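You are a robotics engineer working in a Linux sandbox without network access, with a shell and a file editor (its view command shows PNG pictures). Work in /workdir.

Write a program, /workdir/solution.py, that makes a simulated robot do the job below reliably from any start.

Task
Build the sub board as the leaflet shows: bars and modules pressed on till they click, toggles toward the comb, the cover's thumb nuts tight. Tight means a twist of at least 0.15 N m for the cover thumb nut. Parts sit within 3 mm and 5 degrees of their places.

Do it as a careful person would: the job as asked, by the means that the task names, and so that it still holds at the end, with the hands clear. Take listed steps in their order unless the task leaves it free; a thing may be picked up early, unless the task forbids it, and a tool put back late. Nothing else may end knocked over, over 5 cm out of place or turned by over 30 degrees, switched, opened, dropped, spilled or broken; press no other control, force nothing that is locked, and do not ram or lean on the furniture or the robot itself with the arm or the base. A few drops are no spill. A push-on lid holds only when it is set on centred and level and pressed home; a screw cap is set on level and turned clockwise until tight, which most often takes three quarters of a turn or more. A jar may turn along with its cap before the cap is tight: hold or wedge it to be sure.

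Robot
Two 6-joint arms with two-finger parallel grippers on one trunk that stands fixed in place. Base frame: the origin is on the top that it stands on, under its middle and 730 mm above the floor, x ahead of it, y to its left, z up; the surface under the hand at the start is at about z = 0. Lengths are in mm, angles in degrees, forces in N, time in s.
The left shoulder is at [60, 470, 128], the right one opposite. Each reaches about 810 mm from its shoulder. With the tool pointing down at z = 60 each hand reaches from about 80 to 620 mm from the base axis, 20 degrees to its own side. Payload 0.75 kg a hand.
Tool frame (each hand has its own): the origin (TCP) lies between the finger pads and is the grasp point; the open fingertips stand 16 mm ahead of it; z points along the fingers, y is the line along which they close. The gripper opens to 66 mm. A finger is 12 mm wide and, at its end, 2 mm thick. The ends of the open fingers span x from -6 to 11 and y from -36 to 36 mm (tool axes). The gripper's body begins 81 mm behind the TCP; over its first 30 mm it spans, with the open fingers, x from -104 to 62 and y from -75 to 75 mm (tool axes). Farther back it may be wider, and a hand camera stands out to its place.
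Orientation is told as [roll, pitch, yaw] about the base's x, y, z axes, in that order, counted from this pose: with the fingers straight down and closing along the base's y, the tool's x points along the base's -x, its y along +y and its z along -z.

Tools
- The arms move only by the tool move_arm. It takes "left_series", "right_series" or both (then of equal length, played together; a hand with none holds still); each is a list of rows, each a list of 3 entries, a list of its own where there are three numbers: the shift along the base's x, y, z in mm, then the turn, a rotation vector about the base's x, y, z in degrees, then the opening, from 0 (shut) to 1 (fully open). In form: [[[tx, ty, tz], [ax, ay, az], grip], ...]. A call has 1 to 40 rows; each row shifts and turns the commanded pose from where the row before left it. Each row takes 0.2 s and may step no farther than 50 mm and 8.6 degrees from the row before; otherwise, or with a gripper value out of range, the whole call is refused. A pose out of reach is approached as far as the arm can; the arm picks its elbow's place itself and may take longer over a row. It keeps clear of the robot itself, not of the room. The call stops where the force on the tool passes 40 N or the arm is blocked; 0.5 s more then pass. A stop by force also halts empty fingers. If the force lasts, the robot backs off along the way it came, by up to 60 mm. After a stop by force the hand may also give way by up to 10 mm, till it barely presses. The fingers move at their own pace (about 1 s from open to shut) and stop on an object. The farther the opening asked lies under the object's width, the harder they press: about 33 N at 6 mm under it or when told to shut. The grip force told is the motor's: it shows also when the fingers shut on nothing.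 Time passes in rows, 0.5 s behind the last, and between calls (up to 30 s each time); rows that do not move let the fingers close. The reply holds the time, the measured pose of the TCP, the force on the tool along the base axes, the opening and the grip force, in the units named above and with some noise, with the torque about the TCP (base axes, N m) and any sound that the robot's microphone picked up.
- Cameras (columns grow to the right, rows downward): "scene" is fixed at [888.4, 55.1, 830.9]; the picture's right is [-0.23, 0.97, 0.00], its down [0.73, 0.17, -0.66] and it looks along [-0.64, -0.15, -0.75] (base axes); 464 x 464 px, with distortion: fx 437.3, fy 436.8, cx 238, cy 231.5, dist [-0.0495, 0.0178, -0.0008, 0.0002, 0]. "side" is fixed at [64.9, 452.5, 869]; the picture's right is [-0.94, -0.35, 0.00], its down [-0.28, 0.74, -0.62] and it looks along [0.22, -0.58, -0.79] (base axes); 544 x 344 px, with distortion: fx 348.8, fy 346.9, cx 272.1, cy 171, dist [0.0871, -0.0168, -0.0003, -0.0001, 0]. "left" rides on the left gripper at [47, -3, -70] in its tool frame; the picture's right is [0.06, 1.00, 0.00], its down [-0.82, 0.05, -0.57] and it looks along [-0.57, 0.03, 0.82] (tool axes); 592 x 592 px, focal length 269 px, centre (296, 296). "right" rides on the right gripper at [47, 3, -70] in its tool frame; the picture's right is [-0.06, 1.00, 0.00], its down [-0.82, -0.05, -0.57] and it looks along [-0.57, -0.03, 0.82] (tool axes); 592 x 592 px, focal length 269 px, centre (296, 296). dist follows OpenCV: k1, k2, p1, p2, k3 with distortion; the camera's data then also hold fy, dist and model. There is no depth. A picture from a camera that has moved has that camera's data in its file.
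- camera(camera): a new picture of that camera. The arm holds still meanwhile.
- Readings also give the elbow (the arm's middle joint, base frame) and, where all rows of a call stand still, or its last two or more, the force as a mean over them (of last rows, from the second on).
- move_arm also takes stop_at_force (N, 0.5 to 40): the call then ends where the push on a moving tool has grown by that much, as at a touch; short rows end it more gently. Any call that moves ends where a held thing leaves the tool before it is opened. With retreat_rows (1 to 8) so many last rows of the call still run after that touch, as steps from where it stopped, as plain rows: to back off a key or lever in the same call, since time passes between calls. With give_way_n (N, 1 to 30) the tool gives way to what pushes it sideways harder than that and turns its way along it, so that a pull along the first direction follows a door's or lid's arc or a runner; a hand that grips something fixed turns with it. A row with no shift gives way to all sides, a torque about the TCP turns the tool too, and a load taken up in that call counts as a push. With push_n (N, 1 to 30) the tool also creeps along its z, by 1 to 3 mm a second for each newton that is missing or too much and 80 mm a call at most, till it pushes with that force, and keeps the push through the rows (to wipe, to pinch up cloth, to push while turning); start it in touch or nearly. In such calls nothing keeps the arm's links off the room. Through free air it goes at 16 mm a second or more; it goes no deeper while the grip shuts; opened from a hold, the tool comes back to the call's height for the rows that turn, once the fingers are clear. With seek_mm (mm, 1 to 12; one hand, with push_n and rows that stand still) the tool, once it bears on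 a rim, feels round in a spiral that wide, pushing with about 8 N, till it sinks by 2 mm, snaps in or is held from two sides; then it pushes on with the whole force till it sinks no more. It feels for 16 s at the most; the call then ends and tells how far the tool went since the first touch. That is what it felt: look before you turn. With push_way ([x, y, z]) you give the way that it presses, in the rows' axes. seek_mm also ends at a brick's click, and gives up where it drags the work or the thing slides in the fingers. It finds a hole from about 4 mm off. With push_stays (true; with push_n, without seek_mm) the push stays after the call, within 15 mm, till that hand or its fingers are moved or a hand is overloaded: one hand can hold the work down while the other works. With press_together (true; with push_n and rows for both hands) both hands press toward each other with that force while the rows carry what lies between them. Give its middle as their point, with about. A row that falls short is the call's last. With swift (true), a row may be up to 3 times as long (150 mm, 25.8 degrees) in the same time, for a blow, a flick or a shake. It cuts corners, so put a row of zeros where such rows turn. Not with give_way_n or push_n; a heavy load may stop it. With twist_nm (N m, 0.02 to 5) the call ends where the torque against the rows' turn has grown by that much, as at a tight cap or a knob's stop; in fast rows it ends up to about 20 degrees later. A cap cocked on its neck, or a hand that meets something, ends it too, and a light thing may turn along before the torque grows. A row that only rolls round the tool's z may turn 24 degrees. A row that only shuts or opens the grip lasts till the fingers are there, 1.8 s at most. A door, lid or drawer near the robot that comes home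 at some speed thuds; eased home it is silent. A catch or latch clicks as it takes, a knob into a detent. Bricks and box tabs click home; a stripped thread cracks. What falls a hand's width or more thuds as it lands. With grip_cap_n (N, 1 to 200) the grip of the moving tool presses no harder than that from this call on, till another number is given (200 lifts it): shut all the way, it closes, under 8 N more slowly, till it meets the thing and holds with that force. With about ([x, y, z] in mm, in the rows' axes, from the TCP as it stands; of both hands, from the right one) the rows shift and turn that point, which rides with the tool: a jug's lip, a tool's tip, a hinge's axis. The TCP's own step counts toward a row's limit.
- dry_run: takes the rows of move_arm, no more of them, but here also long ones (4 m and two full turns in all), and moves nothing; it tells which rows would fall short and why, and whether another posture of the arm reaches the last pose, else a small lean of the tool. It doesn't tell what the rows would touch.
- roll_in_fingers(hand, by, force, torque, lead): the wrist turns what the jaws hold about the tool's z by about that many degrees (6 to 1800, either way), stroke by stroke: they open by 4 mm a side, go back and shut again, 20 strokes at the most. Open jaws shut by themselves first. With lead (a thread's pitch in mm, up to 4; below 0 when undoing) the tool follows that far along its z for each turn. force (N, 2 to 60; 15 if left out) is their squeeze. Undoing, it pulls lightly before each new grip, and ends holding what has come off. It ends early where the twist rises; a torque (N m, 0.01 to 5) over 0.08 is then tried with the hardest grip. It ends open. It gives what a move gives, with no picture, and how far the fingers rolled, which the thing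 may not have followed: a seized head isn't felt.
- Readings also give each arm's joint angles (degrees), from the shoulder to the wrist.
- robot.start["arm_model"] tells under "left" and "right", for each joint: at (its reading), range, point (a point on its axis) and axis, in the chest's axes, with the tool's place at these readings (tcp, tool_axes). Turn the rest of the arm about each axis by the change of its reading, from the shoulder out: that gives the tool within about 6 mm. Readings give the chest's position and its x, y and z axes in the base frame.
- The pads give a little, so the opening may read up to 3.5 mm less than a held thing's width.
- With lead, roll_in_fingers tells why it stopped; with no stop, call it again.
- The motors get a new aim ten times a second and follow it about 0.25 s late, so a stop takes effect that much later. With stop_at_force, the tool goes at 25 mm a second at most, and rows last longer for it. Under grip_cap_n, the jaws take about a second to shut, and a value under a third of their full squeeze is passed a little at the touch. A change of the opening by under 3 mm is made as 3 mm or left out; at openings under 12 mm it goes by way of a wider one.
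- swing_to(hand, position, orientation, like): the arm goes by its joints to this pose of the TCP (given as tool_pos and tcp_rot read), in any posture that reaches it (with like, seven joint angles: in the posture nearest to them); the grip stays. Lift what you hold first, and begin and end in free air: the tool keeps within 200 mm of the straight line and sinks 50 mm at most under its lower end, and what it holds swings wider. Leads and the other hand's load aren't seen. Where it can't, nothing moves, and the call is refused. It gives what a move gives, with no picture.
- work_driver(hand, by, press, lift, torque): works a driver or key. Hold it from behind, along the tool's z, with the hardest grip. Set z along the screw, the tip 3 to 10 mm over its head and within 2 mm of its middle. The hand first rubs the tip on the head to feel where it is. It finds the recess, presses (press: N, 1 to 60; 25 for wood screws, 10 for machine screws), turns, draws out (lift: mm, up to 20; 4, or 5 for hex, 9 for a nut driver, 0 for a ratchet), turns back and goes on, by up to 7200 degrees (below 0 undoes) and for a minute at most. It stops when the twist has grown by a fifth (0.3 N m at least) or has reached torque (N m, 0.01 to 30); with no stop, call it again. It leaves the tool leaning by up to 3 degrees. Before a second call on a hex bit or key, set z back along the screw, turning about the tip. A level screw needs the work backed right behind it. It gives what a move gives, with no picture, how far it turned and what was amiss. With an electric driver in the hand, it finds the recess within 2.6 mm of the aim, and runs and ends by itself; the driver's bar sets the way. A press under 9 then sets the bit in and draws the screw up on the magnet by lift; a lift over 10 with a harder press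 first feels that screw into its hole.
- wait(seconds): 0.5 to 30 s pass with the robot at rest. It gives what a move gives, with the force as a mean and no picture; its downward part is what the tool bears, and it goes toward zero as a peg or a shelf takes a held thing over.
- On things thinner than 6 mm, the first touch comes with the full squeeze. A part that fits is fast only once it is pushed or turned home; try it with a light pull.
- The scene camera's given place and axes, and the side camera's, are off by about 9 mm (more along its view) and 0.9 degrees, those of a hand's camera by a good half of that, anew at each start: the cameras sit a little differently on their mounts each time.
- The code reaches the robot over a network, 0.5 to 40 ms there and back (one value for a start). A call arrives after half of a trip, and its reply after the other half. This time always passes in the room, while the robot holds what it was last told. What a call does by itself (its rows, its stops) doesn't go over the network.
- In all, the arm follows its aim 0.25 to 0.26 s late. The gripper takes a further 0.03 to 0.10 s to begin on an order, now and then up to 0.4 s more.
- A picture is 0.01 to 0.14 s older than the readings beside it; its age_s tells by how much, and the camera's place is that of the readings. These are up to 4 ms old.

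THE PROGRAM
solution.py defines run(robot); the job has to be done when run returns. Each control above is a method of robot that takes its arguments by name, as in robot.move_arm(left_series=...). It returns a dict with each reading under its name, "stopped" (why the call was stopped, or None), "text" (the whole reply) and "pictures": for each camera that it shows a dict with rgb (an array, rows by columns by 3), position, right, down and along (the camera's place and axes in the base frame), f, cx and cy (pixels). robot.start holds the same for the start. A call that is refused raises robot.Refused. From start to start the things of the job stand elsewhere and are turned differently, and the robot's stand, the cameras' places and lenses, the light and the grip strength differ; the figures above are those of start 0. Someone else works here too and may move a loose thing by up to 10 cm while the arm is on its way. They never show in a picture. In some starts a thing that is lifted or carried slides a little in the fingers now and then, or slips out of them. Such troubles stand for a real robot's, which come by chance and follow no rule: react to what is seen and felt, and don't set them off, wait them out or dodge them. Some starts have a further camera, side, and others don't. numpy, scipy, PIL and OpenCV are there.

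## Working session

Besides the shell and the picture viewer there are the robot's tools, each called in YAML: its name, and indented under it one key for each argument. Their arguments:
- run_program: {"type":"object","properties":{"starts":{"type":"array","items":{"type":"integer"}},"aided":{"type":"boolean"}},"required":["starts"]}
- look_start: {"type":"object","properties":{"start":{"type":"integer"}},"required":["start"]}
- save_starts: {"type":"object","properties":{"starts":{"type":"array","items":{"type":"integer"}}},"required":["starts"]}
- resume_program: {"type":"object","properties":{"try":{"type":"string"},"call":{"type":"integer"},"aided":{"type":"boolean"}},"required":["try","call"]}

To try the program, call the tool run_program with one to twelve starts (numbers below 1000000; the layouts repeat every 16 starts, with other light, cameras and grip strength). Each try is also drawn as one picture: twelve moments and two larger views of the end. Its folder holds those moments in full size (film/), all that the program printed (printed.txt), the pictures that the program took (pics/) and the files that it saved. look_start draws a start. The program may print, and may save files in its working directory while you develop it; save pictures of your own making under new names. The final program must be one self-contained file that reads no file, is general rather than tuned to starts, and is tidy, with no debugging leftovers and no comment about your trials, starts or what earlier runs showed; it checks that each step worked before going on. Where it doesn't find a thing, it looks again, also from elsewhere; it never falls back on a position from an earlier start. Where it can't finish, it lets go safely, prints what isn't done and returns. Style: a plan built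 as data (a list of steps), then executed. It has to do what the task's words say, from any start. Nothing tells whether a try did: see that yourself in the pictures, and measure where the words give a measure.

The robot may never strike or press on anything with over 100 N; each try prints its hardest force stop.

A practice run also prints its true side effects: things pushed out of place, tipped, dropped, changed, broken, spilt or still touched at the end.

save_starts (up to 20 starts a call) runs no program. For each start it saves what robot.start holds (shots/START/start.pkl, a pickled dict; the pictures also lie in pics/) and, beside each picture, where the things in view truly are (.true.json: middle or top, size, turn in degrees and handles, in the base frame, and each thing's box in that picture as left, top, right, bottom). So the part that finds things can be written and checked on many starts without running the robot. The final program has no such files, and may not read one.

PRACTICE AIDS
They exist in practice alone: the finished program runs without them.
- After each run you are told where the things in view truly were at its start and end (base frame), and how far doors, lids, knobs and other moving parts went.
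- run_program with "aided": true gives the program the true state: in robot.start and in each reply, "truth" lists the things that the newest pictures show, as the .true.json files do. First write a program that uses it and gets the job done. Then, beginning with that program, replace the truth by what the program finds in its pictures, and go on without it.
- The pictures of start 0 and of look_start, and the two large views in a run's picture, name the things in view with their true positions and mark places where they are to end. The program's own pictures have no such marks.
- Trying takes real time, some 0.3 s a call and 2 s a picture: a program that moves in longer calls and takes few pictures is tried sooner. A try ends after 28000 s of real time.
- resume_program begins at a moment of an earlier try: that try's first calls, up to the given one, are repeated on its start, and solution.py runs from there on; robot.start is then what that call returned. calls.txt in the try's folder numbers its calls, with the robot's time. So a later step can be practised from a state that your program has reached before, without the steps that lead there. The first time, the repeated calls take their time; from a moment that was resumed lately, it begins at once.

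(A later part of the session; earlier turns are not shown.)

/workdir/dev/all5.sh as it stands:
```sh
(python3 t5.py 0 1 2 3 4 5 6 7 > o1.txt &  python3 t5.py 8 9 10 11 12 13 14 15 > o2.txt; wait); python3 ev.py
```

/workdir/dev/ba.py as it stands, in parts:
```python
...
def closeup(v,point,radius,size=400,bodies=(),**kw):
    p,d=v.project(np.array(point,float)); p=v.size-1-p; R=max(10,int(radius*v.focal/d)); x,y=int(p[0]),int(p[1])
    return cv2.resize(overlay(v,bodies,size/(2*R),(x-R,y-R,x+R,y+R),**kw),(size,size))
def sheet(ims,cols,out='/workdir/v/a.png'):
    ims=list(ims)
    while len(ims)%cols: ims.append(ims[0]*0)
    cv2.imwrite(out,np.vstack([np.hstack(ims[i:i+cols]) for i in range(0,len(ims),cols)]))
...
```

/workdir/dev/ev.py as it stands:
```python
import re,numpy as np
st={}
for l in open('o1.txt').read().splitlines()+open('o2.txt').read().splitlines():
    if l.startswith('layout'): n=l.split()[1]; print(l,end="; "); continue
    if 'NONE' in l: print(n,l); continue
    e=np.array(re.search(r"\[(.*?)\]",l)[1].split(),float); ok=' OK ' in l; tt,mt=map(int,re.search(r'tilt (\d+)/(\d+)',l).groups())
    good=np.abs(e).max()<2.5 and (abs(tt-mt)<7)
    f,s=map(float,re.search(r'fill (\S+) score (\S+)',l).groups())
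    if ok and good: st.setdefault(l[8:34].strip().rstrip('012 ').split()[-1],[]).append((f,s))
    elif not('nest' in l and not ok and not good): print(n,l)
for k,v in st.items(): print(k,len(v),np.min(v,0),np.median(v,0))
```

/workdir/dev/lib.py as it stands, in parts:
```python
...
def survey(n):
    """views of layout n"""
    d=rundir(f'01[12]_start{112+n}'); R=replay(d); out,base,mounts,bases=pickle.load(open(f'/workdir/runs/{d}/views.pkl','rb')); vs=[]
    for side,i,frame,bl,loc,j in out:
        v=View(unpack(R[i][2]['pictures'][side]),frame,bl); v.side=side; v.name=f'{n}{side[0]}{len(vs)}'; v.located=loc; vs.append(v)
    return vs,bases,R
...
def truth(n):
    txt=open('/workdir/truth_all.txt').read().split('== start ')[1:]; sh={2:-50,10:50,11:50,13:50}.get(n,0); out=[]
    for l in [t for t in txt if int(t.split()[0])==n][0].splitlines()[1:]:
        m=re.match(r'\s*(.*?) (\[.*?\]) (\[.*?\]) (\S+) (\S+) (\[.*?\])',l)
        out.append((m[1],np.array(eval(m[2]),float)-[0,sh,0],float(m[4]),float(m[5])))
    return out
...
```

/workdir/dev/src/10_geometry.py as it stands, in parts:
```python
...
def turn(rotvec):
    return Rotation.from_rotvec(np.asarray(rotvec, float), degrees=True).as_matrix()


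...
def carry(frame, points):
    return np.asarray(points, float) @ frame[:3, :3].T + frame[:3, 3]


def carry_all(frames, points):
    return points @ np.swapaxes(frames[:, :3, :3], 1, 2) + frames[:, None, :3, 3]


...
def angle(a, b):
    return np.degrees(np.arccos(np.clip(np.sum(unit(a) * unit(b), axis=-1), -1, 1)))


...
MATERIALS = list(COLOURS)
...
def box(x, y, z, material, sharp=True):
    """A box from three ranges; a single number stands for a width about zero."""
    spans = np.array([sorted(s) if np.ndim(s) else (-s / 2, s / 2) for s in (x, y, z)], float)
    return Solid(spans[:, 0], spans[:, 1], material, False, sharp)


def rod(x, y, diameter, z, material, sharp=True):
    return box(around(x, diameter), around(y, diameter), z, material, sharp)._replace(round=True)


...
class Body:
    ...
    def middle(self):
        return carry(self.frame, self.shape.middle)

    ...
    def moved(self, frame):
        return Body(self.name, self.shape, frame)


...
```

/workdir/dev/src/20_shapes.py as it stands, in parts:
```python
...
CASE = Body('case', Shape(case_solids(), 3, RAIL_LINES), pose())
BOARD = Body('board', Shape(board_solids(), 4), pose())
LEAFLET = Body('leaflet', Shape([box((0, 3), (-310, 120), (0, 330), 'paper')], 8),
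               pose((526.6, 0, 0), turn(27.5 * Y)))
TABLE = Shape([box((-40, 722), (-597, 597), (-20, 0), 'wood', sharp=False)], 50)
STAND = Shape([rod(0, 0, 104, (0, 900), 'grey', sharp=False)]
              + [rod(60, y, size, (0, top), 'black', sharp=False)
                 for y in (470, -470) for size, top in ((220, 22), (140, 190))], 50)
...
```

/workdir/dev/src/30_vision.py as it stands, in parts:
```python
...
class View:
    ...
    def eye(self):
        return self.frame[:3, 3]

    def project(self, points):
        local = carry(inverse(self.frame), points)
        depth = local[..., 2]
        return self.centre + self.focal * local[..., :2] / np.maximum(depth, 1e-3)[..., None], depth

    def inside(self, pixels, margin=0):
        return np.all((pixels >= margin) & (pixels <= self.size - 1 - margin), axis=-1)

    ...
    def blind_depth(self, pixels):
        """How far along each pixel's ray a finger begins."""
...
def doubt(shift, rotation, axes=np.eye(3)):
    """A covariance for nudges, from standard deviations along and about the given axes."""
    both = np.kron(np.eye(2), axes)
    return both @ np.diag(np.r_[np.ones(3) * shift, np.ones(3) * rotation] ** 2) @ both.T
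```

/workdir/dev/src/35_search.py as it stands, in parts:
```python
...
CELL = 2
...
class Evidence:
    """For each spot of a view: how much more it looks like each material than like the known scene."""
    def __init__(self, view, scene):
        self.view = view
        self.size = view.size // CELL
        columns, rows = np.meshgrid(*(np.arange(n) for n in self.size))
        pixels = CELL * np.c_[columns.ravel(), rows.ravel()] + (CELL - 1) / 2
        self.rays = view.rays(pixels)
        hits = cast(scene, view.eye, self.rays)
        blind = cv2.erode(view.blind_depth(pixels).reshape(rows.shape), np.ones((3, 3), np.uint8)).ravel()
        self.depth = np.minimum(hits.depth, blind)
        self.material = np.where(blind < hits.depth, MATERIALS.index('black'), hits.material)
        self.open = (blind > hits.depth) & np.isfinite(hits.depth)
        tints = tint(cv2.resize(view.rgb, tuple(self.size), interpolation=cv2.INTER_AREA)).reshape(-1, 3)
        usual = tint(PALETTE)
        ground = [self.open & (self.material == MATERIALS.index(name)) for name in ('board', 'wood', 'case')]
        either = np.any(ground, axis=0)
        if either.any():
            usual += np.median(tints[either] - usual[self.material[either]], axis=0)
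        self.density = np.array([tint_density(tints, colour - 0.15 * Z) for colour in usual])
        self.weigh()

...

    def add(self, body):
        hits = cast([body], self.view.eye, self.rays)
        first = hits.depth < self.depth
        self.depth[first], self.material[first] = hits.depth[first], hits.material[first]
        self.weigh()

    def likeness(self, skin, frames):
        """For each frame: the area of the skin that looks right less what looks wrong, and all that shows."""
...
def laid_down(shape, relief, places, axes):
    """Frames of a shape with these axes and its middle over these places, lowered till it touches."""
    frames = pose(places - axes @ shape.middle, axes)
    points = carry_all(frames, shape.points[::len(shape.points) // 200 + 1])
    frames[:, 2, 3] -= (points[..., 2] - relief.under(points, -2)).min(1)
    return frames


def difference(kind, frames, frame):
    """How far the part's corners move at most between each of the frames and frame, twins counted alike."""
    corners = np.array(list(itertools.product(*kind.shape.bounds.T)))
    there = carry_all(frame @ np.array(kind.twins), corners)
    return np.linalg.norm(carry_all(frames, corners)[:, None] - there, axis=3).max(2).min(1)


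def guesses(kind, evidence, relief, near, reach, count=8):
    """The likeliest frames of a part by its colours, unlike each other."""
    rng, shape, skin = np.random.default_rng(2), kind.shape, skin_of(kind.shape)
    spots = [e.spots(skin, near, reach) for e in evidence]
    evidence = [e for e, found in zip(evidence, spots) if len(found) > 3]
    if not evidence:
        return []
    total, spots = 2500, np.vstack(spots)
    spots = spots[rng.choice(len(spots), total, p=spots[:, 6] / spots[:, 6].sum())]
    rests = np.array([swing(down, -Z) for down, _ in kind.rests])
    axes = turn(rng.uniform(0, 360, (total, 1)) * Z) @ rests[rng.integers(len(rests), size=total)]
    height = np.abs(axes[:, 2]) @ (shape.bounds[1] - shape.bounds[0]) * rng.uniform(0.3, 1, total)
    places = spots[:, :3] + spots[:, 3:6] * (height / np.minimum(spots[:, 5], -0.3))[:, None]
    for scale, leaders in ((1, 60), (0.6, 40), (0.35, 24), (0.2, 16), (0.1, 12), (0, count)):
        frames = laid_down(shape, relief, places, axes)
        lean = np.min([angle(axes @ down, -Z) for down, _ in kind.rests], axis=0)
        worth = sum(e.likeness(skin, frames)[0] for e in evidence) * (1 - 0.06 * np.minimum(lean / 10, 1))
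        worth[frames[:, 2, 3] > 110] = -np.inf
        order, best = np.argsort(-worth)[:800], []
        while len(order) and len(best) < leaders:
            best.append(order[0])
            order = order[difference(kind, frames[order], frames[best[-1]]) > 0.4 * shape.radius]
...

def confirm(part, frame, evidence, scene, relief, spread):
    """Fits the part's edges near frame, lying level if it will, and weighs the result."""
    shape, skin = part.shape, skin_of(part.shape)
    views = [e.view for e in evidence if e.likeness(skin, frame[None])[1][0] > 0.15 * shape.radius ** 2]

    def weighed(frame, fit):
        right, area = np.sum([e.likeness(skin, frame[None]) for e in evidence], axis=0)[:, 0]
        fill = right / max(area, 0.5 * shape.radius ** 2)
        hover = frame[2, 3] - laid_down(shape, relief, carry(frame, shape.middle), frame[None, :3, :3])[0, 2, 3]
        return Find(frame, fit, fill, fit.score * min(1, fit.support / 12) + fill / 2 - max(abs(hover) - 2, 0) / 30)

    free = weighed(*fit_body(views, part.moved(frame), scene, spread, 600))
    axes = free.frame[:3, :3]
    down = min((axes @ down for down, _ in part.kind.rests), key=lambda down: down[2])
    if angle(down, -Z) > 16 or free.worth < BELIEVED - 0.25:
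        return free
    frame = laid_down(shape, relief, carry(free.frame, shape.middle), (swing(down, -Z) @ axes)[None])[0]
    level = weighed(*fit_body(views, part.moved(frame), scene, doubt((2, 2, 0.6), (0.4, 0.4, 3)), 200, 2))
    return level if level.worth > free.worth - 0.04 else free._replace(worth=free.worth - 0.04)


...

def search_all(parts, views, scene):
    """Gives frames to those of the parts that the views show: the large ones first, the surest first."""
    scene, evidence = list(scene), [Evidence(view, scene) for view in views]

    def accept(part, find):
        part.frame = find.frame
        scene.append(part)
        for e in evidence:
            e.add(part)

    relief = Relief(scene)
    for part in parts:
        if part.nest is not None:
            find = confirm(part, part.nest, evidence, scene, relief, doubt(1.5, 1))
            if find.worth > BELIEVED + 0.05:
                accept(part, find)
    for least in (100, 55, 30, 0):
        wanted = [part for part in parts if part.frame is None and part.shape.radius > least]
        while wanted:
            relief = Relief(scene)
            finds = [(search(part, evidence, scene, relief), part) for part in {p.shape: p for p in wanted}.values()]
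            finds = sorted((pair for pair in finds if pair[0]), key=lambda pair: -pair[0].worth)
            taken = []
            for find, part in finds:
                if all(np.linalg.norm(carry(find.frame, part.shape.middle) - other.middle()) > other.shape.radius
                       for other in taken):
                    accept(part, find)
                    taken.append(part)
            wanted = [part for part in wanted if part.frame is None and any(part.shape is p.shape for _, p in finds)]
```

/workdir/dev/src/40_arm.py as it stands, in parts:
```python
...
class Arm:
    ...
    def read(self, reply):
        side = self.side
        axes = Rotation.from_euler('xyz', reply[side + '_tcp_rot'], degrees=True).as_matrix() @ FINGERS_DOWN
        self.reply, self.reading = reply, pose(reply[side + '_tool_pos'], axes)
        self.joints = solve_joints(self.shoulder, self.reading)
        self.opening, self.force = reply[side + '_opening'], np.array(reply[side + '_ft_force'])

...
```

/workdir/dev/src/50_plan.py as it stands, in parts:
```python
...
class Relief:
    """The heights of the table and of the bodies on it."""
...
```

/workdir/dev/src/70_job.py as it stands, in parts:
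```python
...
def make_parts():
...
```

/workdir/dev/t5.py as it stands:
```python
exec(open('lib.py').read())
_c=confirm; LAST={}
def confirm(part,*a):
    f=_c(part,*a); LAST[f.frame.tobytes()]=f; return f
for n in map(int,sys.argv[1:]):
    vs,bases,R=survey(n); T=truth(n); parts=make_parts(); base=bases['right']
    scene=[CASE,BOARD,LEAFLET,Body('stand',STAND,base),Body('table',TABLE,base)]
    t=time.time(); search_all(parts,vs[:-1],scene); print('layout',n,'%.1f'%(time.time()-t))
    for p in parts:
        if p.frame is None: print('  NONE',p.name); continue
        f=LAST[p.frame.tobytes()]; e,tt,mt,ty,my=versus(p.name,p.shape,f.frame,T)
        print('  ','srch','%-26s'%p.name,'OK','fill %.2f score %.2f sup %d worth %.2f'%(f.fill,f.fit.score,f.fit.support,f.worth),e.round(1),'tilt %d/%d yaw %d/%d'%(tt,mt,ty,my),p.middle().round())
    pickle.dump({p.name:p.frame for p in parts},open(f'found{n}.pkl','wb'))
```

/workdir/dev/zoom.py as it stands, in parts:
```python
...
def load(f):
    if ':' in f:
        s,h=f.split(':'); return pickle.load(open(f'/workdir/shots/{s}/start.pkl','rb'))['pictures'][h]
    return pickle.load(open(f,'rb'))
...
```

View /workdir/v/a.png

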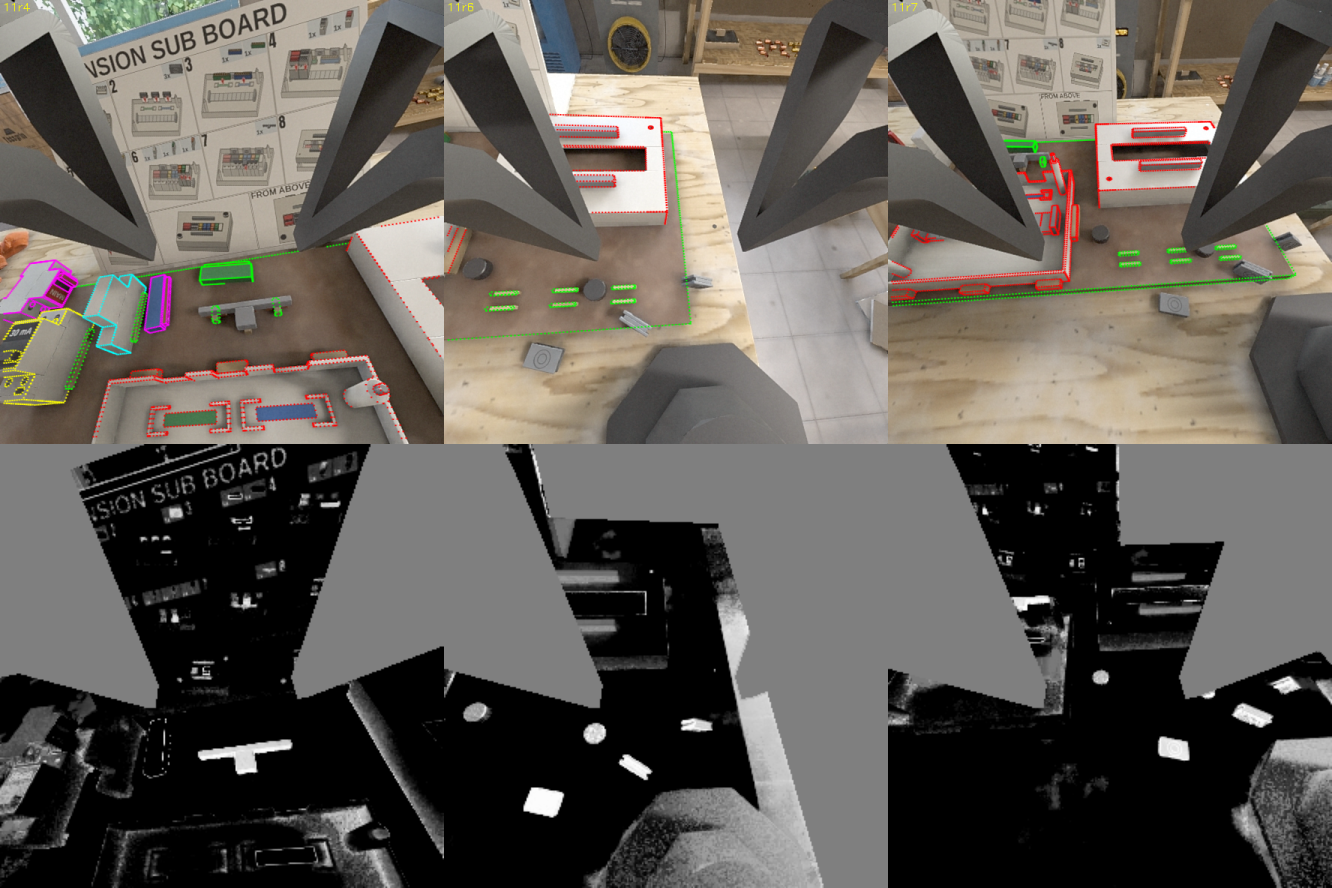

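```bash
cd /workdir/dev; python3 - <<'E'
s=open('src/20_shapes.py').read()
s=s.replace("box((-40, 722), (-597, 597), (-20, 0), 'wood'","box((-200, 900), (-900, 900), (-20, 0), 'wood'")
open('src/20_shapes.py','w').write(s)
s=open('src/35_search.py').read()
s=s.replace('''    def add(self, body):''','''    def drop_large(self):
        """Leaves out unexplained patches that are too wide for a small part, such as the floor."""
        strange = (self.odds.max(0) > 0.2) | (self.material == MATERIALS.index('dark'))
        width = int(48 * self.view.focal / max(self.view.eye[2], 60) / CELL)
        patches = cv2.medianBlur(strange.astype(np.uint8).reshape(self.size[::-1]), 5)
        patches = cv2.morphologyEx(patches, cv2.MORPH_OPEN, cv2.getStructuringElement(cv2.MORPH_ELLIPSE, (width, width)))
        self.open &= cv2.dilate(patches, None, iterations=2).ravel() == 0
        self.odds *= self.open

    def add(self, body):''')
a=s.index("    for scale, leaders in"); b=s.index("def confirm")
s=s[:a]+'''    for scale, count in ((1, 40), (0.6, 26), (0.35, 16), (0.2, 12), (0.1, 8), (0, 6)):
        frames = laid_down(shape, relief, places, axes)
        worth = np.where(frames[:, 2, 3] < 110, sum(e.likeness(skin, frames)[0] for e in evidence), -np.inf)
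        level = np.min([angle(axes @ down, -Z) for down, _ in kind.rests], axis=0) < 1
        best = leaders(kind, frames, worth, level, count) + leaders(kind, frames, worth, ~level, count // 2)
        if scale:
            parents = np.repeat(best, 30)
            jitter = rng.normal(size=(len(parents), 6)) * scale * np.r_[[0.3 * shape.radius] * 3, 25, 25, 25]
            jitter[:, 3:5] *= rng.random((len(parents), 1)) < np.where(level[parents, None], 0.25, 1)
            jitter[::30] = 0
            places, axes = places[parents] + jitter[:, :3], turn(jitter[:, 3:]) @ axes[parents]
    return [frames[i] for i in best if worth[i] > 0.3 * worth.max() > 0]


'''+s[b:]
s=s.replace('''def guesses(kind, evidence, relief, near, reach, count=8):''','''def leaders(kind, frames, worth, among, count):
    """The best frames that are unlike each other and not all at one spot."""
    order, best = np.flatnonzero(among)[np.argsort(-worth[among])[:600]], []
    places = carry_all(frames, kind.shape.middle[None])[:, 0, :2]
    while len(order) and len(best) < count:
        best.append(order[0])
        order = order[difference(kind, frames[order], frames[best[-1]]) > 0.4 * kind.shape.radius]
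        same_spot = np.linalg.norm(places - places[best[-1]], axis=1) < kind.shape.radius
        if same_spot[best].sum() >= 0.6 * count:
            order = order[~same_spot[order]]
    return best


def guesses(kind, evidence, relief, near, reach):''').replace('''"""The likeliest frames of a part by its colours, unlike each other."""''','''"""The likeliest frames of a part by its colours, level ones and leaning ones."""''')
s=s.replace('''        wanted = [part for part in parts if part.frame is None and part.shape.radius > least]
''','''        wanted = [part for part in parts if part.frame is None and part.shape.radius > least]
        if least == 30:
            for e in evidence:
                e.drop_large()
''')
open('src/35_search.py','w').write(s)
s=open('src/20_shapes.py').read()
s=s.replace("rod(60, y, size, (0, top), 'black', sharp=False)","rod(60, y, size, (0, top), 'dark', sharp=False)")
open('src/20_shapes.py','w').write(s)
E
python3 -c "
exec(open('lib.py').read())
print([(p.name,round(p.shape.radius)) for p in make_parts()])"; bash all5.sh
```

```text
[('main switch', 60), ('earth leakage breaker', 60), ('twenty five amp breaker', 58), ('first twenty amp breaker', 58), ('second twenty amp breaker', 58), ('ten amp breaker', 58), ('six amp breaker', 58), ('blank module', 55), ('sub board cover', 151), ('earth bar', 38), ('neutral bar', 38), ('comb busbar', 55), ('cable entry 0', 22), ('cable entry 1', 22), ('cable entry 2', 22), ('cover thumb nut 0', 19), ('cover thumb nut 1', 19)]
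layout 0 21.6; 0   NONE cover thumb nut 0
0   NONE cover thumb nut 1
layout 1 23.0; 1   NONE cover thumb nut 0
layout 2 22.4; 2   NONE cover thumb nut 0
layout 3 22.3; 3    srch sub board cover            OK fill 0.59 score 0.70 sup 606 worth 0.95 [-0.   0.3 -2.6] tilt 0/0 yaw -90/-90 [ 408. -373.   40.]
3   NONE cover thumb nut 0
layout 4 24.0; 4    srch sub board cover            OK fill 0.52 score 0.73 sup 632 worth 0.92 [-0.1  0.1 -2.7] tilt 0/0 yaw -90/-90 [ 408. -373.   40.]
4   NONE cable entry 0
4   NONE cover thumb nut 0
layout 5 23.6; 5   NONE cover thumb nut 0
layout 6 22.0; 6   NONE cover thumb nut 0
6   NONE cover thumb nut 1
layout 7 23.3; 7   NONE earth leakage breaker
7    srch sub board cover            OK fill 0.60 score 0.69 sup 571 worth 0.94 [-0.1  0.3 -2.6] tilt 0/0 yaw -90/-90 [ 408. -373.   40.]
7   NONE cover thumb nut 0
7   NONE cover thumb nut 1
layout 8 22.7; 8   NONE cover thumb nut 0
layout 9 26.4; 9   NONE cover thumb nut 0
9    srch cover thumb nut 1          OK fill 0.21 score 0.82 sup 36 worth 0.93 [   3.5 -230.9   -0.8] tilt 7/0 yaw 127/-93 [ 225. -502.   23.]
layout 10 29.7; 10    srch cover thumb nut 0          OK fill 0.48 score 0.57 sup 47 worth 0.81 [  7.2 -91.7   1.9] tilt 0/43 yaw 10/-179 [ 170. -391.   11.]
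layout 11 20.5; 11    srch sub board cover            OK fill 0.62 score 0.66 sup 614 worth 0.89 [-0.4  0.4 -3.2] tilt 0/0 yaw -90/-90 [ 408. -373.   40.]
11   NONE cable entry 0
11    srch cable entry 2              OK fill 0.63 score 0.74 sup 64 worth 1.01 [ 0.5 -0.9 -2.5] tilt 0/0 yaw -123/56 [ 191. -449.   24.]
11   NONE cover thumb nut 0
11   NONE cover thumb nut 1
layout 12 21.8; 12    srch cable entry 0              OK fill 0.55 score 0.69 sup 24 worth 0.97 [ 3.  -0.4  2.1] tilt 0/21 yaw -67/-71 [ 241. -403.   29.]
12    srch cover thumb nut 0          OK fill 0.42 score 0.52 sup 45 worth 0.73 [ 29.9 -54.   -0.9] tilt 0/0 yaw -73/-102 [ 171. -412.    8.]
layout 13 20.6; 13   NONE cover thumb nut 0
13    srch cover thumb nut 1          OK fill 0.30 score 0.61 sup 50 worth 0.76 [-146.9 -151.3  -14.9] tilt 0/0 yaw 175/-34 [ 136. -405.    9.]
layout 14 21.5; 14    srch cover thumb nut 1          OK fill 0.28 score 0.73 sup 36 worth 0.87 [  81.4 -104.7   14.3] tilt 0/0 yaw 12/-36 [ 234. -480.   23.]
layout 15 19.7; 15    srch sub board cover            OK fill 0.64 score 0.70 sup 628 worth 0.98 [-0.   0.5 -2.5] tilt 0/0 yaw -90/-90 [ 408. -373.   41.]
15   NONE cover thumb nut 0
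15   NONE cover thumb nut 1
switch 16 [0.28 0.64] [0.43  0.765]
breaker 95 [0.11 0.71] [0.48 0.8 ]
module 16 [0.56 0.74] [0.695 0.79 ]
cover 11 [0.42 0.6 ] [0.55 0.76]
bar 32 [0.32 0.65] [0.58  0.725]
busbar 16 [0.32 0.72] [0.5   0.795]
entry 44 [0.33 0.42] [0.61  0.645]
nut 9 [0.25 0.55] [0.34 0.64]
```

```bash
cd /workdir/dev; python3 - <<'E'
s=open('src/35_search.py').read()
a=s.index("        ground = [self.open"); b=s.index("        self.density =")
s=s[:a]+'''        known = self.open & np.isin(self.material, [MATERIALS.index('board'), MATERIALS.index('case')])
        if known.sum() < 1500:
            known = self.open & (self.depth < 2 * view.eye[2])
        usual += np.median(tints[known] - usual[self.material[known]], axis=0)
'''+s[b:]
open('src/35_search.py','w').write(s)
E
sed -i 's/(100, 55, 30, 0)/(100, 54.9, 30, 0)/' src/35_search.py; python3 -c "
exec(open('lib.py').read())
print([(p.name,round(p.shape.radius,2)) for p in make_parts()])"; bash all5.sh
```

```text
[('main switch', np.float64(59.63)), ('earth leakage breaker', np.float64(59.63)), ('twenty five amp breaker', np.float64(57.6)), ('first twenty amp breaker', np.float64(57.6)), ('second twenty amp breaker', np.float64(57.6)), ('ten amp breaker', np.float64(57.6)), ('six amp breaker', np.float64(57.6)), ('blank module', np.float64(55.03)), ('sub board cover', np.float64(150.5)), ('earth bar', np.float64(37.61)), ('neutral bar', np.float64(37.61)), ('comb busbar', np.float64(54.59)), ('cable entry 0', np.float64(21.78)), ('cable entry 1', np.float64(21.78)), ('cable entry 2', np.float64(21.78)), ('cover thumb nut 0', np.float64(19.49)), ('cover thumb nut 1', np.float64(19.49))]
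layout 0 25.1; 0   NONE cover thumb nut 0
0    srch cover thumb nut 1          OK fill 0.54 score 0.65 sup 47 worth 0.92 [-36.3 180.9  13.7] tilt 180/0 yaw 144/-39 [ 190. -379.   23.]
layout 1 34.6; 1   NONE main switch
1   NONE sub board cover
1    srch cable entry 1              OK fill 0.58 score 0.67 sup 39 worth 0.90 [ 1.5  0.3 -2.4] tilt 0/9 yaw 80/-102 [ 239. -509.   25.]
1    srch cover thumb nut 1          OK fill 0.59 score 0.71 sup 21 worth 1.01 [  36.4 -177.6   -0.9] tilt 0/0 yaw 48/-15 [ 257. -435.   23.]
layout 2 22.3; 2    srch cover thumb nut 1          OK fill 0.47 score 0.75 sup 27 worth 0.94 [ 138.6 -280.7   12.2] tilt 0/0 yaw 1/-39 [ 274. -475.   21.]
layout 3 21.4; 3    srch sub board cover            OK fill 0.36 score 0.70 sup 606 worth 0.83 [-0.   0.3 -2.6] tilt 0/0 yaw -90/-90 [ 408. -373.   40.]
3   NONE cover thumb nut 0
layout 4 26.0; 4   NONE main switch
4    srch sub board cover            OK fill 0.52 score 0.73 sup 632 worth 0.92 [-0.1  0.1 -2.7] tilt 0/0 yaw -90/-90 [ 408. -373.   40.]
4   NONE cable entry 0
4   NONE cover thumb nut 0
layout 5 24.6; 5    srch cover thumb nut 0          OK fill 0.54 score 0.75 sup 22 worth 1.02 [  46.8 -179.3   -0.8] tilt 0/0 yaw 176/-21 [ 267. -426.   23.]
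layout 6 26.7; 6    srch cover thumb nut 1          OK fill 0.50 score 0.62 sup 38 worth 0.87 [  13.8 -175.8   -1. ] tilt 0/0 yaw 4/-117 [ 288. -447.   23.]
layout 7 25.5; 7   NONE earth leakage breaker
7    srch sub board cover            OK fill 0.66 score 0.69 sup 571 worth 0.97 [-0.1  0.3 -2.6] tilt 0/0 yaw -90/-90 [ 408. -373.   40.]
7   NONE cover thumb nut 0
7    srch cover thumb nut 1          OK fill 0.39 score 0.61 sup 60 worth 0.81 [ 0.3  0.1 -0.7] tilt 7/0 yaw 92/-165 [ 243. -305.   23.]
layout 8 23.9; 8    srch cover thumb nut 0          OK fill 0.65 score 0.79 sup 22 worth 1.11 [ 103.7 -289.9   14.2] tilt 0/0 yaw -148/43 [ 259. -440.   23.]
layout 9 26.7; 9    srch cover thumb nut 1          OK fill 0.47 score 0.82 sup 36 worth 1.06 [   3.5 -230.9   -0.8] tilt 7/0 yaw 127/-115 [ 225. -502.   23.]
layout 10 34.1; 10   NONE main switch
10   NONE sub board cover
10   NONE comb busbar
10   NONE cable entry 0
10   NONE cable entry 1
10   NONE cable entry 2
10    srch cover thumb nut 0          OK fill 0.75 score 0.50 sup 45 worth 0.83 [  8.8 -90.3   0.9] tilt 0/14 yaw 10/-101 [ 172. -389.   10.]
layout 11 19.2; 11    srch sub board cover            OK fill 0.74 score 0.66 sup 614 worth 0.95 [-0.4  0.4 -3.2] tilt 0/0 yaw -90/-90 [ 408. -373.   40.]
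11   NONE cable entry 0
11    srch cable entry 2              OK fill 0.73 score 0.73 sup 62 worth 1.05 [ 0.7 -0.8 -2.5] tilt 0/1 yaw -123/57 [ 191. -449.   25.]
11   NONE cover thumb nut 0
11   NONE cover thumb nut 1
layout 12 23.3; 12    srch cover thumb nut 0          OK fill 0.70 score 0.51 sup 45 worth 0.86 [ 29.9 -54.1  -0.9] tilt 0/0 yaw -73/-132 [ 171. -412.    8.]
layout 13 30.3; 13   NONE sub board cover
13   NONE comb busbar
13   NONE cover thumb nut 0
13    srch cover thumb nut 1          OK fill 0.57 score 0.62 sup 49 worth 0.90 [-146.9 -151.3  -14.9] tilt 0/0 yaw 175/-148 [ 136. -405.    9.]
layout 14 22.6; 14    srch cover thumb nut 1          OK fill 0.51 score 0.74 sup 36 worth 0.99 [  81.5 -104.7   14.3] tilt 0/0 yaw 12/-33 [ 234. -480.   23.]
layout 15 23.2; 15    srch sub board cover            OK fill 0.70 score 0.70 sup 628 worth 1.01 [-0.   0.5 -2.5] tilt 0/0 yaw -90/-90 [ 408. -373.   41.]
15   NONE cover thumb nut 0
15   NONE cover thumb nut 1
switch 13 [0.3  0.64] [0.38 0.76]
breaker 95 [0.1  0.72] [0.44 0.8 ]
module 16 [0.49 0.74] [0.635 0.79 ]
cover 8 [0.15 0.71] [0.81 0.78]
bar 32 [0.28 0.65] [0.56  0.725]
busbar 14 [0.24 0.72] [0.44 0.8 ]
entry 41 [0.58 0.42] [0.75 0.65]
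nut 11 [0.32 0.55] [0.54 0.65]
```

```bash
cd /workdir/dev; python3 - <<'E'
s=open('src/35_search.py').read()
a=s.index("        known = self.open &"); b=s.index("        self.density =")
s=s[:a]+'''        some = np.flatnonzero(self.open & (self.depth < 2 * view.eye[2]) & (hits.normal[:, 2] > 0.7))[::7]
        for _ in range(5 if len(some) else 0):
            away = tints[some] - usual[self.material[some]]
            agree = np.exp(-0.5 * ((away / (0.1, 0.05, 0.4)) ** 2).sum(1))
            usual += agree @ away / (agree.sum() + 5)
'''+s[b:]
s=s.replace("for least in (100, 54.9, 30, 0):","for least in (200, 70, 25, 0):").replace("part.frame is None and part.shape.radius > least","part.frame is None and bulk(part) > least").replace("if least == 30","if least == 25")
s=s.replace('''def search_all(''','''def bulk(part):
    return np.sort(np.diff(part.shape.bounds, axis=0)[0])[1]


def search_all(''').replace("(200, 70, 25, 0)","(100, 60, 25.5, 0)").replace("least == 25","least < 60")
open('src/35_search.py','w').write(s)
E
python3 -c "
exec(open('lib.py').read())
print([(p.name,round(bulk(p),2)) for p in make_parts()])"
```

```text
[('main switch', np.float64(79.0)), ('earth leakage breaker', np.float64(79.0)), ('twenty five amp breaker', np.float64(79.0)), ('first twenty amp breaker', np.float64(79.0)), ('second twenty amp breaker', np.float64(79.0)), ('ten amp breaker', np.float64(79.0)), ('six amp breaker', np.float64(79.0)), ('blank module', np.float64(71.3)), ('sub board cover', np.float64(180.0)), ('earth bar', np.float64(25.6)), ('neutral bar', np.float64(25.6)), ('comb busbar', np.float64(25.0)), ('cable entry 0', np.float64(22.6)), ('cable entry 1', np.float64(22.6)), ('cable entry 2', np.float64(22.6)), ('cover thumb nut 0', np.float64(25.0)), ('cover thumb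 nut 1', np.float64(25.0))]
```

```bash
cd /workdir/dev; python3 - <<'E'
s=open('src/35_search.py').read()
a=s.index("def bulk"); b=s.index("def search_all")
s=s[:a]+s[b:]
s=s.replace("(100, 60, 25.5, 0)","(1e6, 8e4, 2e4, 0)").replace("bulk(part) > least","np.ptp(part.shape.bounds, axis=0).prod() > least").replace("least < 60","least == 2e4")
open('src/35_search.py','w').write(s)
E
bash all5.sh
```

```text
layout 0 24.1; 0   NONE cover thumb nut 0
0    srch cover thumb nut 1          OK fill 0.44 score 0.68 sup 46 worth 0.86 [-36.3 181.1  13.3] tilt 180/2 yaw 144/-44 [ 190. -379.   22.]
layout 1 21.5; 1    srch cover thumb nut 1          OK fill 0.59 score 0.72 sup 21 worth 1.01 [  36.4 -177.5   -0.9] tilt 0/0 yaw 48/-11 [ 257. -435.   23.]
layout 2 22.1; 2    srch cover thumb nut 1          OK fill 0.61 score 0.74 sup 27 worth 1.01 [ 138.5 -280.6   12.2] tilt 0/0 yaw 1/-40 [ 274. -475.   21.]
layout 3 21.4; 3    srch sub board cover            OK fill 0.82 score 0.70 sup 606 worth 1.07 [-0.   0.3 -2.6] tilt 0/0 yaw -90/-90 [ 408. -373.   40.]
3    srch cover thumb nut 0          OK fill 0.50 score 0.59 sup 41 worth 0.79 [ 158.9 -111.7   12. ] tilt 0/1 yaw 16/-113 [ 289. -452.   21.]
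layout 4 22.5; 4    srch sub board cover            OK fill 0.78 score 0.73 sup 632 worth 1.05 [-0.1  0.1 -2.7] tilt 0/0 yaw -90/-90 [ 408. -373.   40.]
4   NONE cable entry 0
4    srch cover thumb nut 0          OK fill 0.59 score 0.52 sup 40 worth 0.81 [ 149.8 -119.    16.6] tilt 0/39 yaw 89/-100 [ 286. -428.   26.]
layout 5 22.9; 5    srch cover thumb nut 0          OK fill 0.57 score 0.74 sup 21 worth 1.03 [  46.8 -179.3   -0.8] tilt 0/0 yaw 176/-40 [ 267. -426.   23.]
layout 6 23.2; 6    srch cover thumb nut 1          OK fill 0.43 score 0.62 sup 38 worth 0.84 [  13.8 -175.8   -1. ] tilt 0/0 yaw 4/-131 [ 288. -447.   23.]
layout 7 22.9; 7   NONE earth leakage breaker
7    srch sub board cover            OK fill 0.79 score 0.69 sup 571 worth 1.03 [-0.1  0.3 -2.6] tilt 0/0 yaw -90/-90 [ 408. -373.   40.]
7    srch cover thumb nut 0          OK fill 0.44 score 0.65 sup 31 worth 0.88 [  33.5 -129.2   -1.2] tilt 7/0 yaw 92/178 [ 277. -434.   23.]
7    srch cover thumb nut 1          OK fill 0.36 score 0.61 sup 60 worth 0.79 [ 0.2  0.1 -0.7] tilt 7/0 yaw 92/174 [ 243. -305.   23.]
layout 8 25.3; 8    srch cover thumb nut 1          OK fill 0.64 score 0.78 sup 22 worth 1.10 [ 103.7 -289.9   14.2] tilt 0/0 yaw -148/30 [ 259. -440.   23.]
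layout 9 25.2; 9    srch cover thumb nut 1          OK fill 0.41 score 0.82 sup 36 worth 1.03 [   3.5 -230.9   -0.8] tilt 7/0 yaw 127/-90 [ 225. -502.   23.]
layout 10 28.1; 10   NONE main switch
10    srch cover thumb nut 0          OK fill 0.75 score 0.53 sup 45 worth 0.91 [  7.3 -91.3   1.8] tilt 0/38 yaw 10/15 [ 170. -390.   11.]
layout 11 21.7; 11    srch sub board cover            OK fill 0.80 score 0.66 sup 614 worth 0.98 [-0.4  0.4 -3.2] tilt 0/0 yaw -90/-90 [ 408. -373.   40.]
11    srch cable entry 0              OK fill 0.60 score 0.42 sup 19 worth 0.72 [101.5 -72.6  -1.4] tilt 37/44 yaw 85/14 [ 335. -598.   19.]
11    srch cable entry 1              OK fill 0.68 score 0.55 sup 58 worth 0.89 [ 0.7 -2.8 -1.4] tilt 90/90 yaw -104/-103 [ 162. -347.    5.]
11    srch cable entry 2              OK fill 0.73 score 0.72 sup 52 worth 1.04 [ 0.6 -0.9 -2.5] tilt 0/1 yaw -123/56 [ 191. -449.   25.]
11   NONE cover thumb nut 0
11    srch cover thumb nut 1          OK fill 0.39 score 0.64 sup 33 worth 0.78 [ -31.8 -145.7   -3.2] tilt 0/1 yaw -28/-46 [ 229. -401.   21.]
layout 12 21.6; 12    srch cover thumb nut 0          OK fill 0.68 score 0.52 sup 45 worth 0.86 [ 29.9 -54.   -0.9] tilt 0/0 yaw -73/-102 [ 171. -412.    8.]
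layout 13 18.4; 13   NONE cover thumb nut 0
13    srch cover thumb nut 1          OK fill 0.58 score 0.61 sup 50 worth 0.90 [-146.9 -151.3  -14.9] tilt 0/0 yaw 175/-168 [ 136. -405.    9.]
layout 14 21.1; 14    srch cover thumb nut 1          OK fill 0.51 score 0.77 sup 33 worth 0.99 [  81.4 -104.5   14.6] tilt 0/1 yaw 12/-18 [ 234. -479.   24.]
layout 15 19.5; 15    srch sub board cover            OK fill 0.82 score 0.70 sup 628 worth 1.07 [-0.   0.5 -2.5] tilt 0/0 yaw -90/-90 [ 408. -373.   41.]
15   NONE cover thumb nut 0
15   NONE cover thumb nut 1
switch 15 [0.31 0.64] [0.43 0.76]
breaker 95 [0.15 0.71] [0.5 0.8]
module 16 [0.58 0.74] [0.69 0.79]
cover 11 [0.77 0.6 ] [0.8  0.76]
bar 32 [0.33 0.65] [0.58 0.73]
busbar 16 [0.4  0.72] [0.56  0.795]
entry 44 [0.54 0.41] [0.755 0.66 ]
nut 11 [0.29 0.55] [0.47 0.66]
```

```bash
cd /workdir/dev; cat > t10.py <<'E'
exec(open('lib.py').read())
ims=[]
for n,name in [(7,'earth leakage breaker'),(10,'main switch'),(0,'cover thumb nut 0'),(15,'cover thumb nut 0'),(13,'cover thumb nut 0'),(4,'cable entry 0'),(11,'cable entry 0')]:
    vs,bases,R=survey(n); parts=make_parts(); base=bases['right']; F=pickle.load(open(f'found{n}.pkl','rb')); T=truth(n)
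    scene=[CASE,BOARD,LEAFLET,Body('stand',STAND,base),Body('table',TABLE,base)]
    me=[p for p in parts if p.name==name][0]
    for p in parts:
        if F[p.name] is not None and p is not me and (p.shape.radius>30 or me.shape.radius<30): p.frame=F[p.name]; scene.append(p)
    ev=[Evidence(v,scene) for v in vs[:-1]]
    if me.shape.radius<30: [e.drop_large() for e in ev]
    rel=Relief(scene); print(n,name)
    ts=[t for t in T if t[0] in name and all(np.linalg.norm(t[1]-p.middle())>8 for p in scene[5:])]; c=ts[0][1]; print('  truth',ts)
    fs=[]
    for g in guesses(me.kind,ev,rel,np.zeros(2),np.inf):
        f=confirm(me,g,ev,scene,rel,doubt(2 + me.shape.radius / 30, 5)); fs.append(f)
        print('   ',carry(g,me.shape.middle).round(),'%3d'%angle(g[:3,2],Z),'->',carry(f.frame,me.shape.middle).round(),'%3d'%angle(f.frame[:3,2],Z),'fill %.2f score %.2f sup %d worth %.2f'%(f.fill,f.fit.score,f.fit.support,f.worth))
    f=min(fs,key=lambda f:np.linalg.norm(carry(f.frame,me.shape.middle)-c)-10*f.worth); b=me.moved(f.frame)
    vv=sorted([v for v in vs[:-1] if v.inside(v.project(c)[0],5)],key=lambda v:v.project(c)[1]+1000*np.isfinite(v.blind_depth(v.project(c)[0][None]))[0])
    for v in (vv*2)[:2]: ims.append(closeup(v,c,1.6*me.shape.radius,240,[b],scene=scene,r=.6))
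sheet(ims,6)
E
python3 t10.py
```

```text
7 earth leakage breaker
  truth [('earth leakage breaker', array([479., 111.,  33.]), 34.0, 90.0)]
    [ 215. -625.   18.]  89 -> [ 208. -631.   18.]  89 fill 0.80 score 0.25 sup 147 worth 0.65
    [ 205. -632.   18.]  89 -> [ 208. -632.   18.]  89 fill 0.80 score 0.25 sup 147 worth 0.65
    [ 214. -634.   18.]  89 -> [ 219. -630.   17.]  87 fill 0.80 score 0.09 sup 112 worth 0.38
    [ 223. -632.   18.]  90 -> [ 218. -629.   14.]  94 fill 0.69 score 0.08 sup 139 worth 0.27
    [ 387. -628.   18.]  89 -> [ 392. -627.   14.]  85 fill 0.54 score 0.11 sup 134 worth 0.21
    [ 133. -637.   18.]  89 -> [ 135. -628.   12.]  84 fill 0.75 score 0.19 sup 104 worth 0.30
    [ 216. -626.   19.]  91 -> [ 211. -626.   18.]  89 fill 0.79 score 0.22 sup 144 worth 0.61
    [ 215. -637.   19.]  91 -> [ 220. -637.   18.]  90 fill 0.80 score 0.07 sup 134 worth 0.48
    [ 385. -628.   19.]  90 -> [ 381. -627.   17.]  94 fill 0.58 score 0.15 sup 142 worth 0.34
10 main switch
  truth [('main switch', array([339., 162.,  55.]), 0.0, 0.0)]
    [ 213. -626.   18.]  89 -> [ 208. -626.   18.]  89 fill 0.69 score 0.23 sup 153 worth 0.57
    [ 223. -641.   18.]  89 -> [ 228. -635.   13.] 104 fill 0.62 score 0.12 sup 148 worth 0.06
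    [ 118. -652.   39.]  89 -> [ 113. -649.   41.]  91 fill 0.79 score 0.06 sup 87 worth 0.46
    [ 216. -642.   18.]  89 -> [ 222. -638.   18.]  92 fill 0.68 score 0.07 sup 150 worth 0.41
    [ 194. -632.   18.]  89 -> [ 195. -632.   18.]  89 fill 0.77 score 0.17 sup 123 worth 0.55
    [ 120. -635.   39.]  89 -> [ 126. -635.   35.]  90 fill 0.67 score 0.17 sup 128 worth 0.44
    [ 215. -621.   23.]  86 -> [ 208. -626.   18.]  89 fill 0.69 score 0.22 sup 153 worth 0.57
    [ 118. -653.   38.]  88 -> [ 114. -651.   40.]  89 fill 0.80 score 0.05 sup 91 worth 0.44
    [ 124. -641.   47.]  80 -> [ 126. -645.   55.]  80 fill 0.78 score 0.08 sup 97 worth 0.31
0 cover thumb nut 0
  truth [('cover thumb nut', array([ 226., -560.,    9.]), 144.0, 180.0)]
    [ 227. -564.   12.]  89 -> [ 225. -561.    9.]  89 fill -0.08 score 0.24 sup 23 worth 0.14
    [ 228. -565.   12.]  89 -> [ 226. -560.    5.]  91 fill -0.45 score 0.54 sup 23 worth 0.11
    [ 228. -564.   13.]  89 -> [ 227. -559.    7.]  93 fill 0.02 score 0.46 sup 24 worth 0.34
    [ 228. -570.    8.]   0 -> [ 230. -572.   11.]   1 fill 0.29 score 0.30 sup 19 worth 0.43
    [ 227. -563.   13.]  84 -> [ 226. -558.    6.]  81 fill -0.17 score 0.59 sup 24 worth 0.32
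    [ 228. -561.   13.]  66 -> [ 226. -557.    8.]  63 fill -0.19 score 0.50 sup 13 worth 0.30
15 cover thumb nut 0
  truth [('cover thumb nut', array([ 203., -530.,   12.]), -6.0, 87.0)]
    [ 275. -394.   28.]  89 -> [ 276. -393.   24.]  89 fill 0.08 score 0.51 sup 19 worth 0.47
    [ 275. -391.   28.]  89 -> [ 274. -388.   26.]  89 fill -0.01 score 0.43 sup 23 worth 0.42
    [ 272. -397.   28.]  89 -> [ 273. -394.   27.]  89 fill 0.24 score 0.39 sup 24 worth 0.51
    [ 274. -395.   28.]  89 -> [ 276. -394.   25.]  88 fill 0.17 score 0.44 sup 19 worth 0.48
    [ 203. -531.   12.]  89 -> [ 205. -527.   12.]  91 fill 0.01 score 0.45 sup 16 worth 0.46
    [ 203. -530.   12.]  89 -> [ 201. -528.   12.]  84 fill 0.05 score 0.31 sup 24 worth 0.34
    [ 274. -394.   28.]  89 -> [ 276. -393.   25.]  88 fill 0.17 score 0.46 sup 18 worth 0.49
    [ 274. -394.   29.] 108 -> [ 276. -395.   26.] 108 fill 0.19 score 0.42 sup 20 worth 0.48
    [ 206. -530.   13.]  82 -> [ 202. -531.   13.]  82 fill 0.12 score 0.37 sup 23 worth 0.43
13 cover thumb nut 0
  truth [('cover thumb nut', array([ 283., -254.,   24.]), 175.0, 0.0)]
    [ 284. -253.   28.]  89 -> [ 280. -251.   27.]  94 fill 0.12 score 0.34 sup 80 worth 0.41
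    [ 286. -254.   28.]  89 -> [ 283. -250.   27.]  89 fill 0.25 score 0.39 sup 68 worth 0.51
    [ 283. -254.   28.]  89 -> [ 279. -253.   27.]  92 fill 0.11 score 0.36 sup 78 worth 0.42
    [ 284. -253.   28.]  89 -> [ 280. -254.   26.]  94 fill 0.15 score 0.37 sup 80 worth 0.45
    [ 284. -254.   29.] 102 -> [ 284. -255.   28.] 102 fill 0.50 score 0.28 sup 66 worth 0.53
    [ 283. -254.   30.] 128 -> [ 284. -254.   29.] 132 fill 0.46 score 0.32 sup 78 worth 0.55
4 cable entry 0
  truth [('cable entry', array([ 126., -358.,   12.]), 158.0, 0.0)]
    [ 393. -605.   18.]  89 -> [ 393. -603.   17.]  90 fill 0.68 score 0.07 sup 28 worth 0.41
    [ 402. -607.   11.]   0 -> [ 404. -606.   12.]   0 fill 0.63 score 0.13 sup 24 worth 0.45
    [ 398. -605.   11.]   0 -> [ 398. -603.   11.]   0 fill 0.63 score 0.08 sup 17 worth 0.40
    [ 400. -607.   11.]   0 -> [ 405. -608.   11.]   0 fill 0.63 score 0.16 sup 21 worth 0.47
    [ 426. -618.    5.]  89 -> [ 425. -618.    5.]  89 fill 0.43 score 0.01 sup 27 worth 0.23
    [ 425. -620.    5.]  89 -> [ 425. -620.    5.]  89 fill 0.38 score 0.03 sup 19 worth 0.22
    [ 390. -603.   21.]  68 -> [ 391. -600.   21.]  69 fill 0.64 score 0.13 sup 23 worth 0.45
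    [ 392. -602.   18.]  86 -> [ 392. -600.   16.]  86 fill 0.63 score 0.10 sup 23 worth 0.41
    [ 419. -612.    6.]  91 -> [ 418. -612.    6.]  91 fill 0.58 score 0.02 sup 21 worth 0.31
11 cable entry 0
  truth [('cable entry', array([ 233., -525.,   20.]), 85.0, 37.0)]
    [ 235. -530.   11.]   0 -> [ 234. -526.   10.]   4 fill 0.42 score 0.46 sup 45 worth 0.22
    [ 234. -523.   18.]  89 -> [ 232. -519.   18.]  94 fill 0.27 score 0.39 sup 36 worth 0.10
    [ 233. -521.   26.]   0 -> [ 231. -522.   25.]   6 fill 0.31 score 0.41 sup 66 worth 0.53
    [ 234. -525.   18.]  89 -> [ 232. -528.   18.]  84 fill 0.47 score 0.36 sup 41 worth 0.55
    [ 336. -598.   18.]  89 -> [ 335. -598.   17.]  90 fill 0.60 score 0.15 sup 27 worth 0.45
    [ 336. -601.   11.]   0 -> [ 336. -598.   11.]   0 fill 0.55 score 0.23 sup 27 worth 0.51
    [ 234. -521.   20.]  41 -> [ 233. -524.   20.]  39 fill 0.56 score 0.60 sup 55 worth 0.88
    [ 234. -525.   20.] 127 -> [ 230. -521.   19.] 128 fill 0.18 score 0.37 sup 58 worth 0.43
    [ 333. -597.   20.]  69 -> [ 334. -596.   20.]  67 fill 0.60 score 0.47 sup 19 worth 0.77
```

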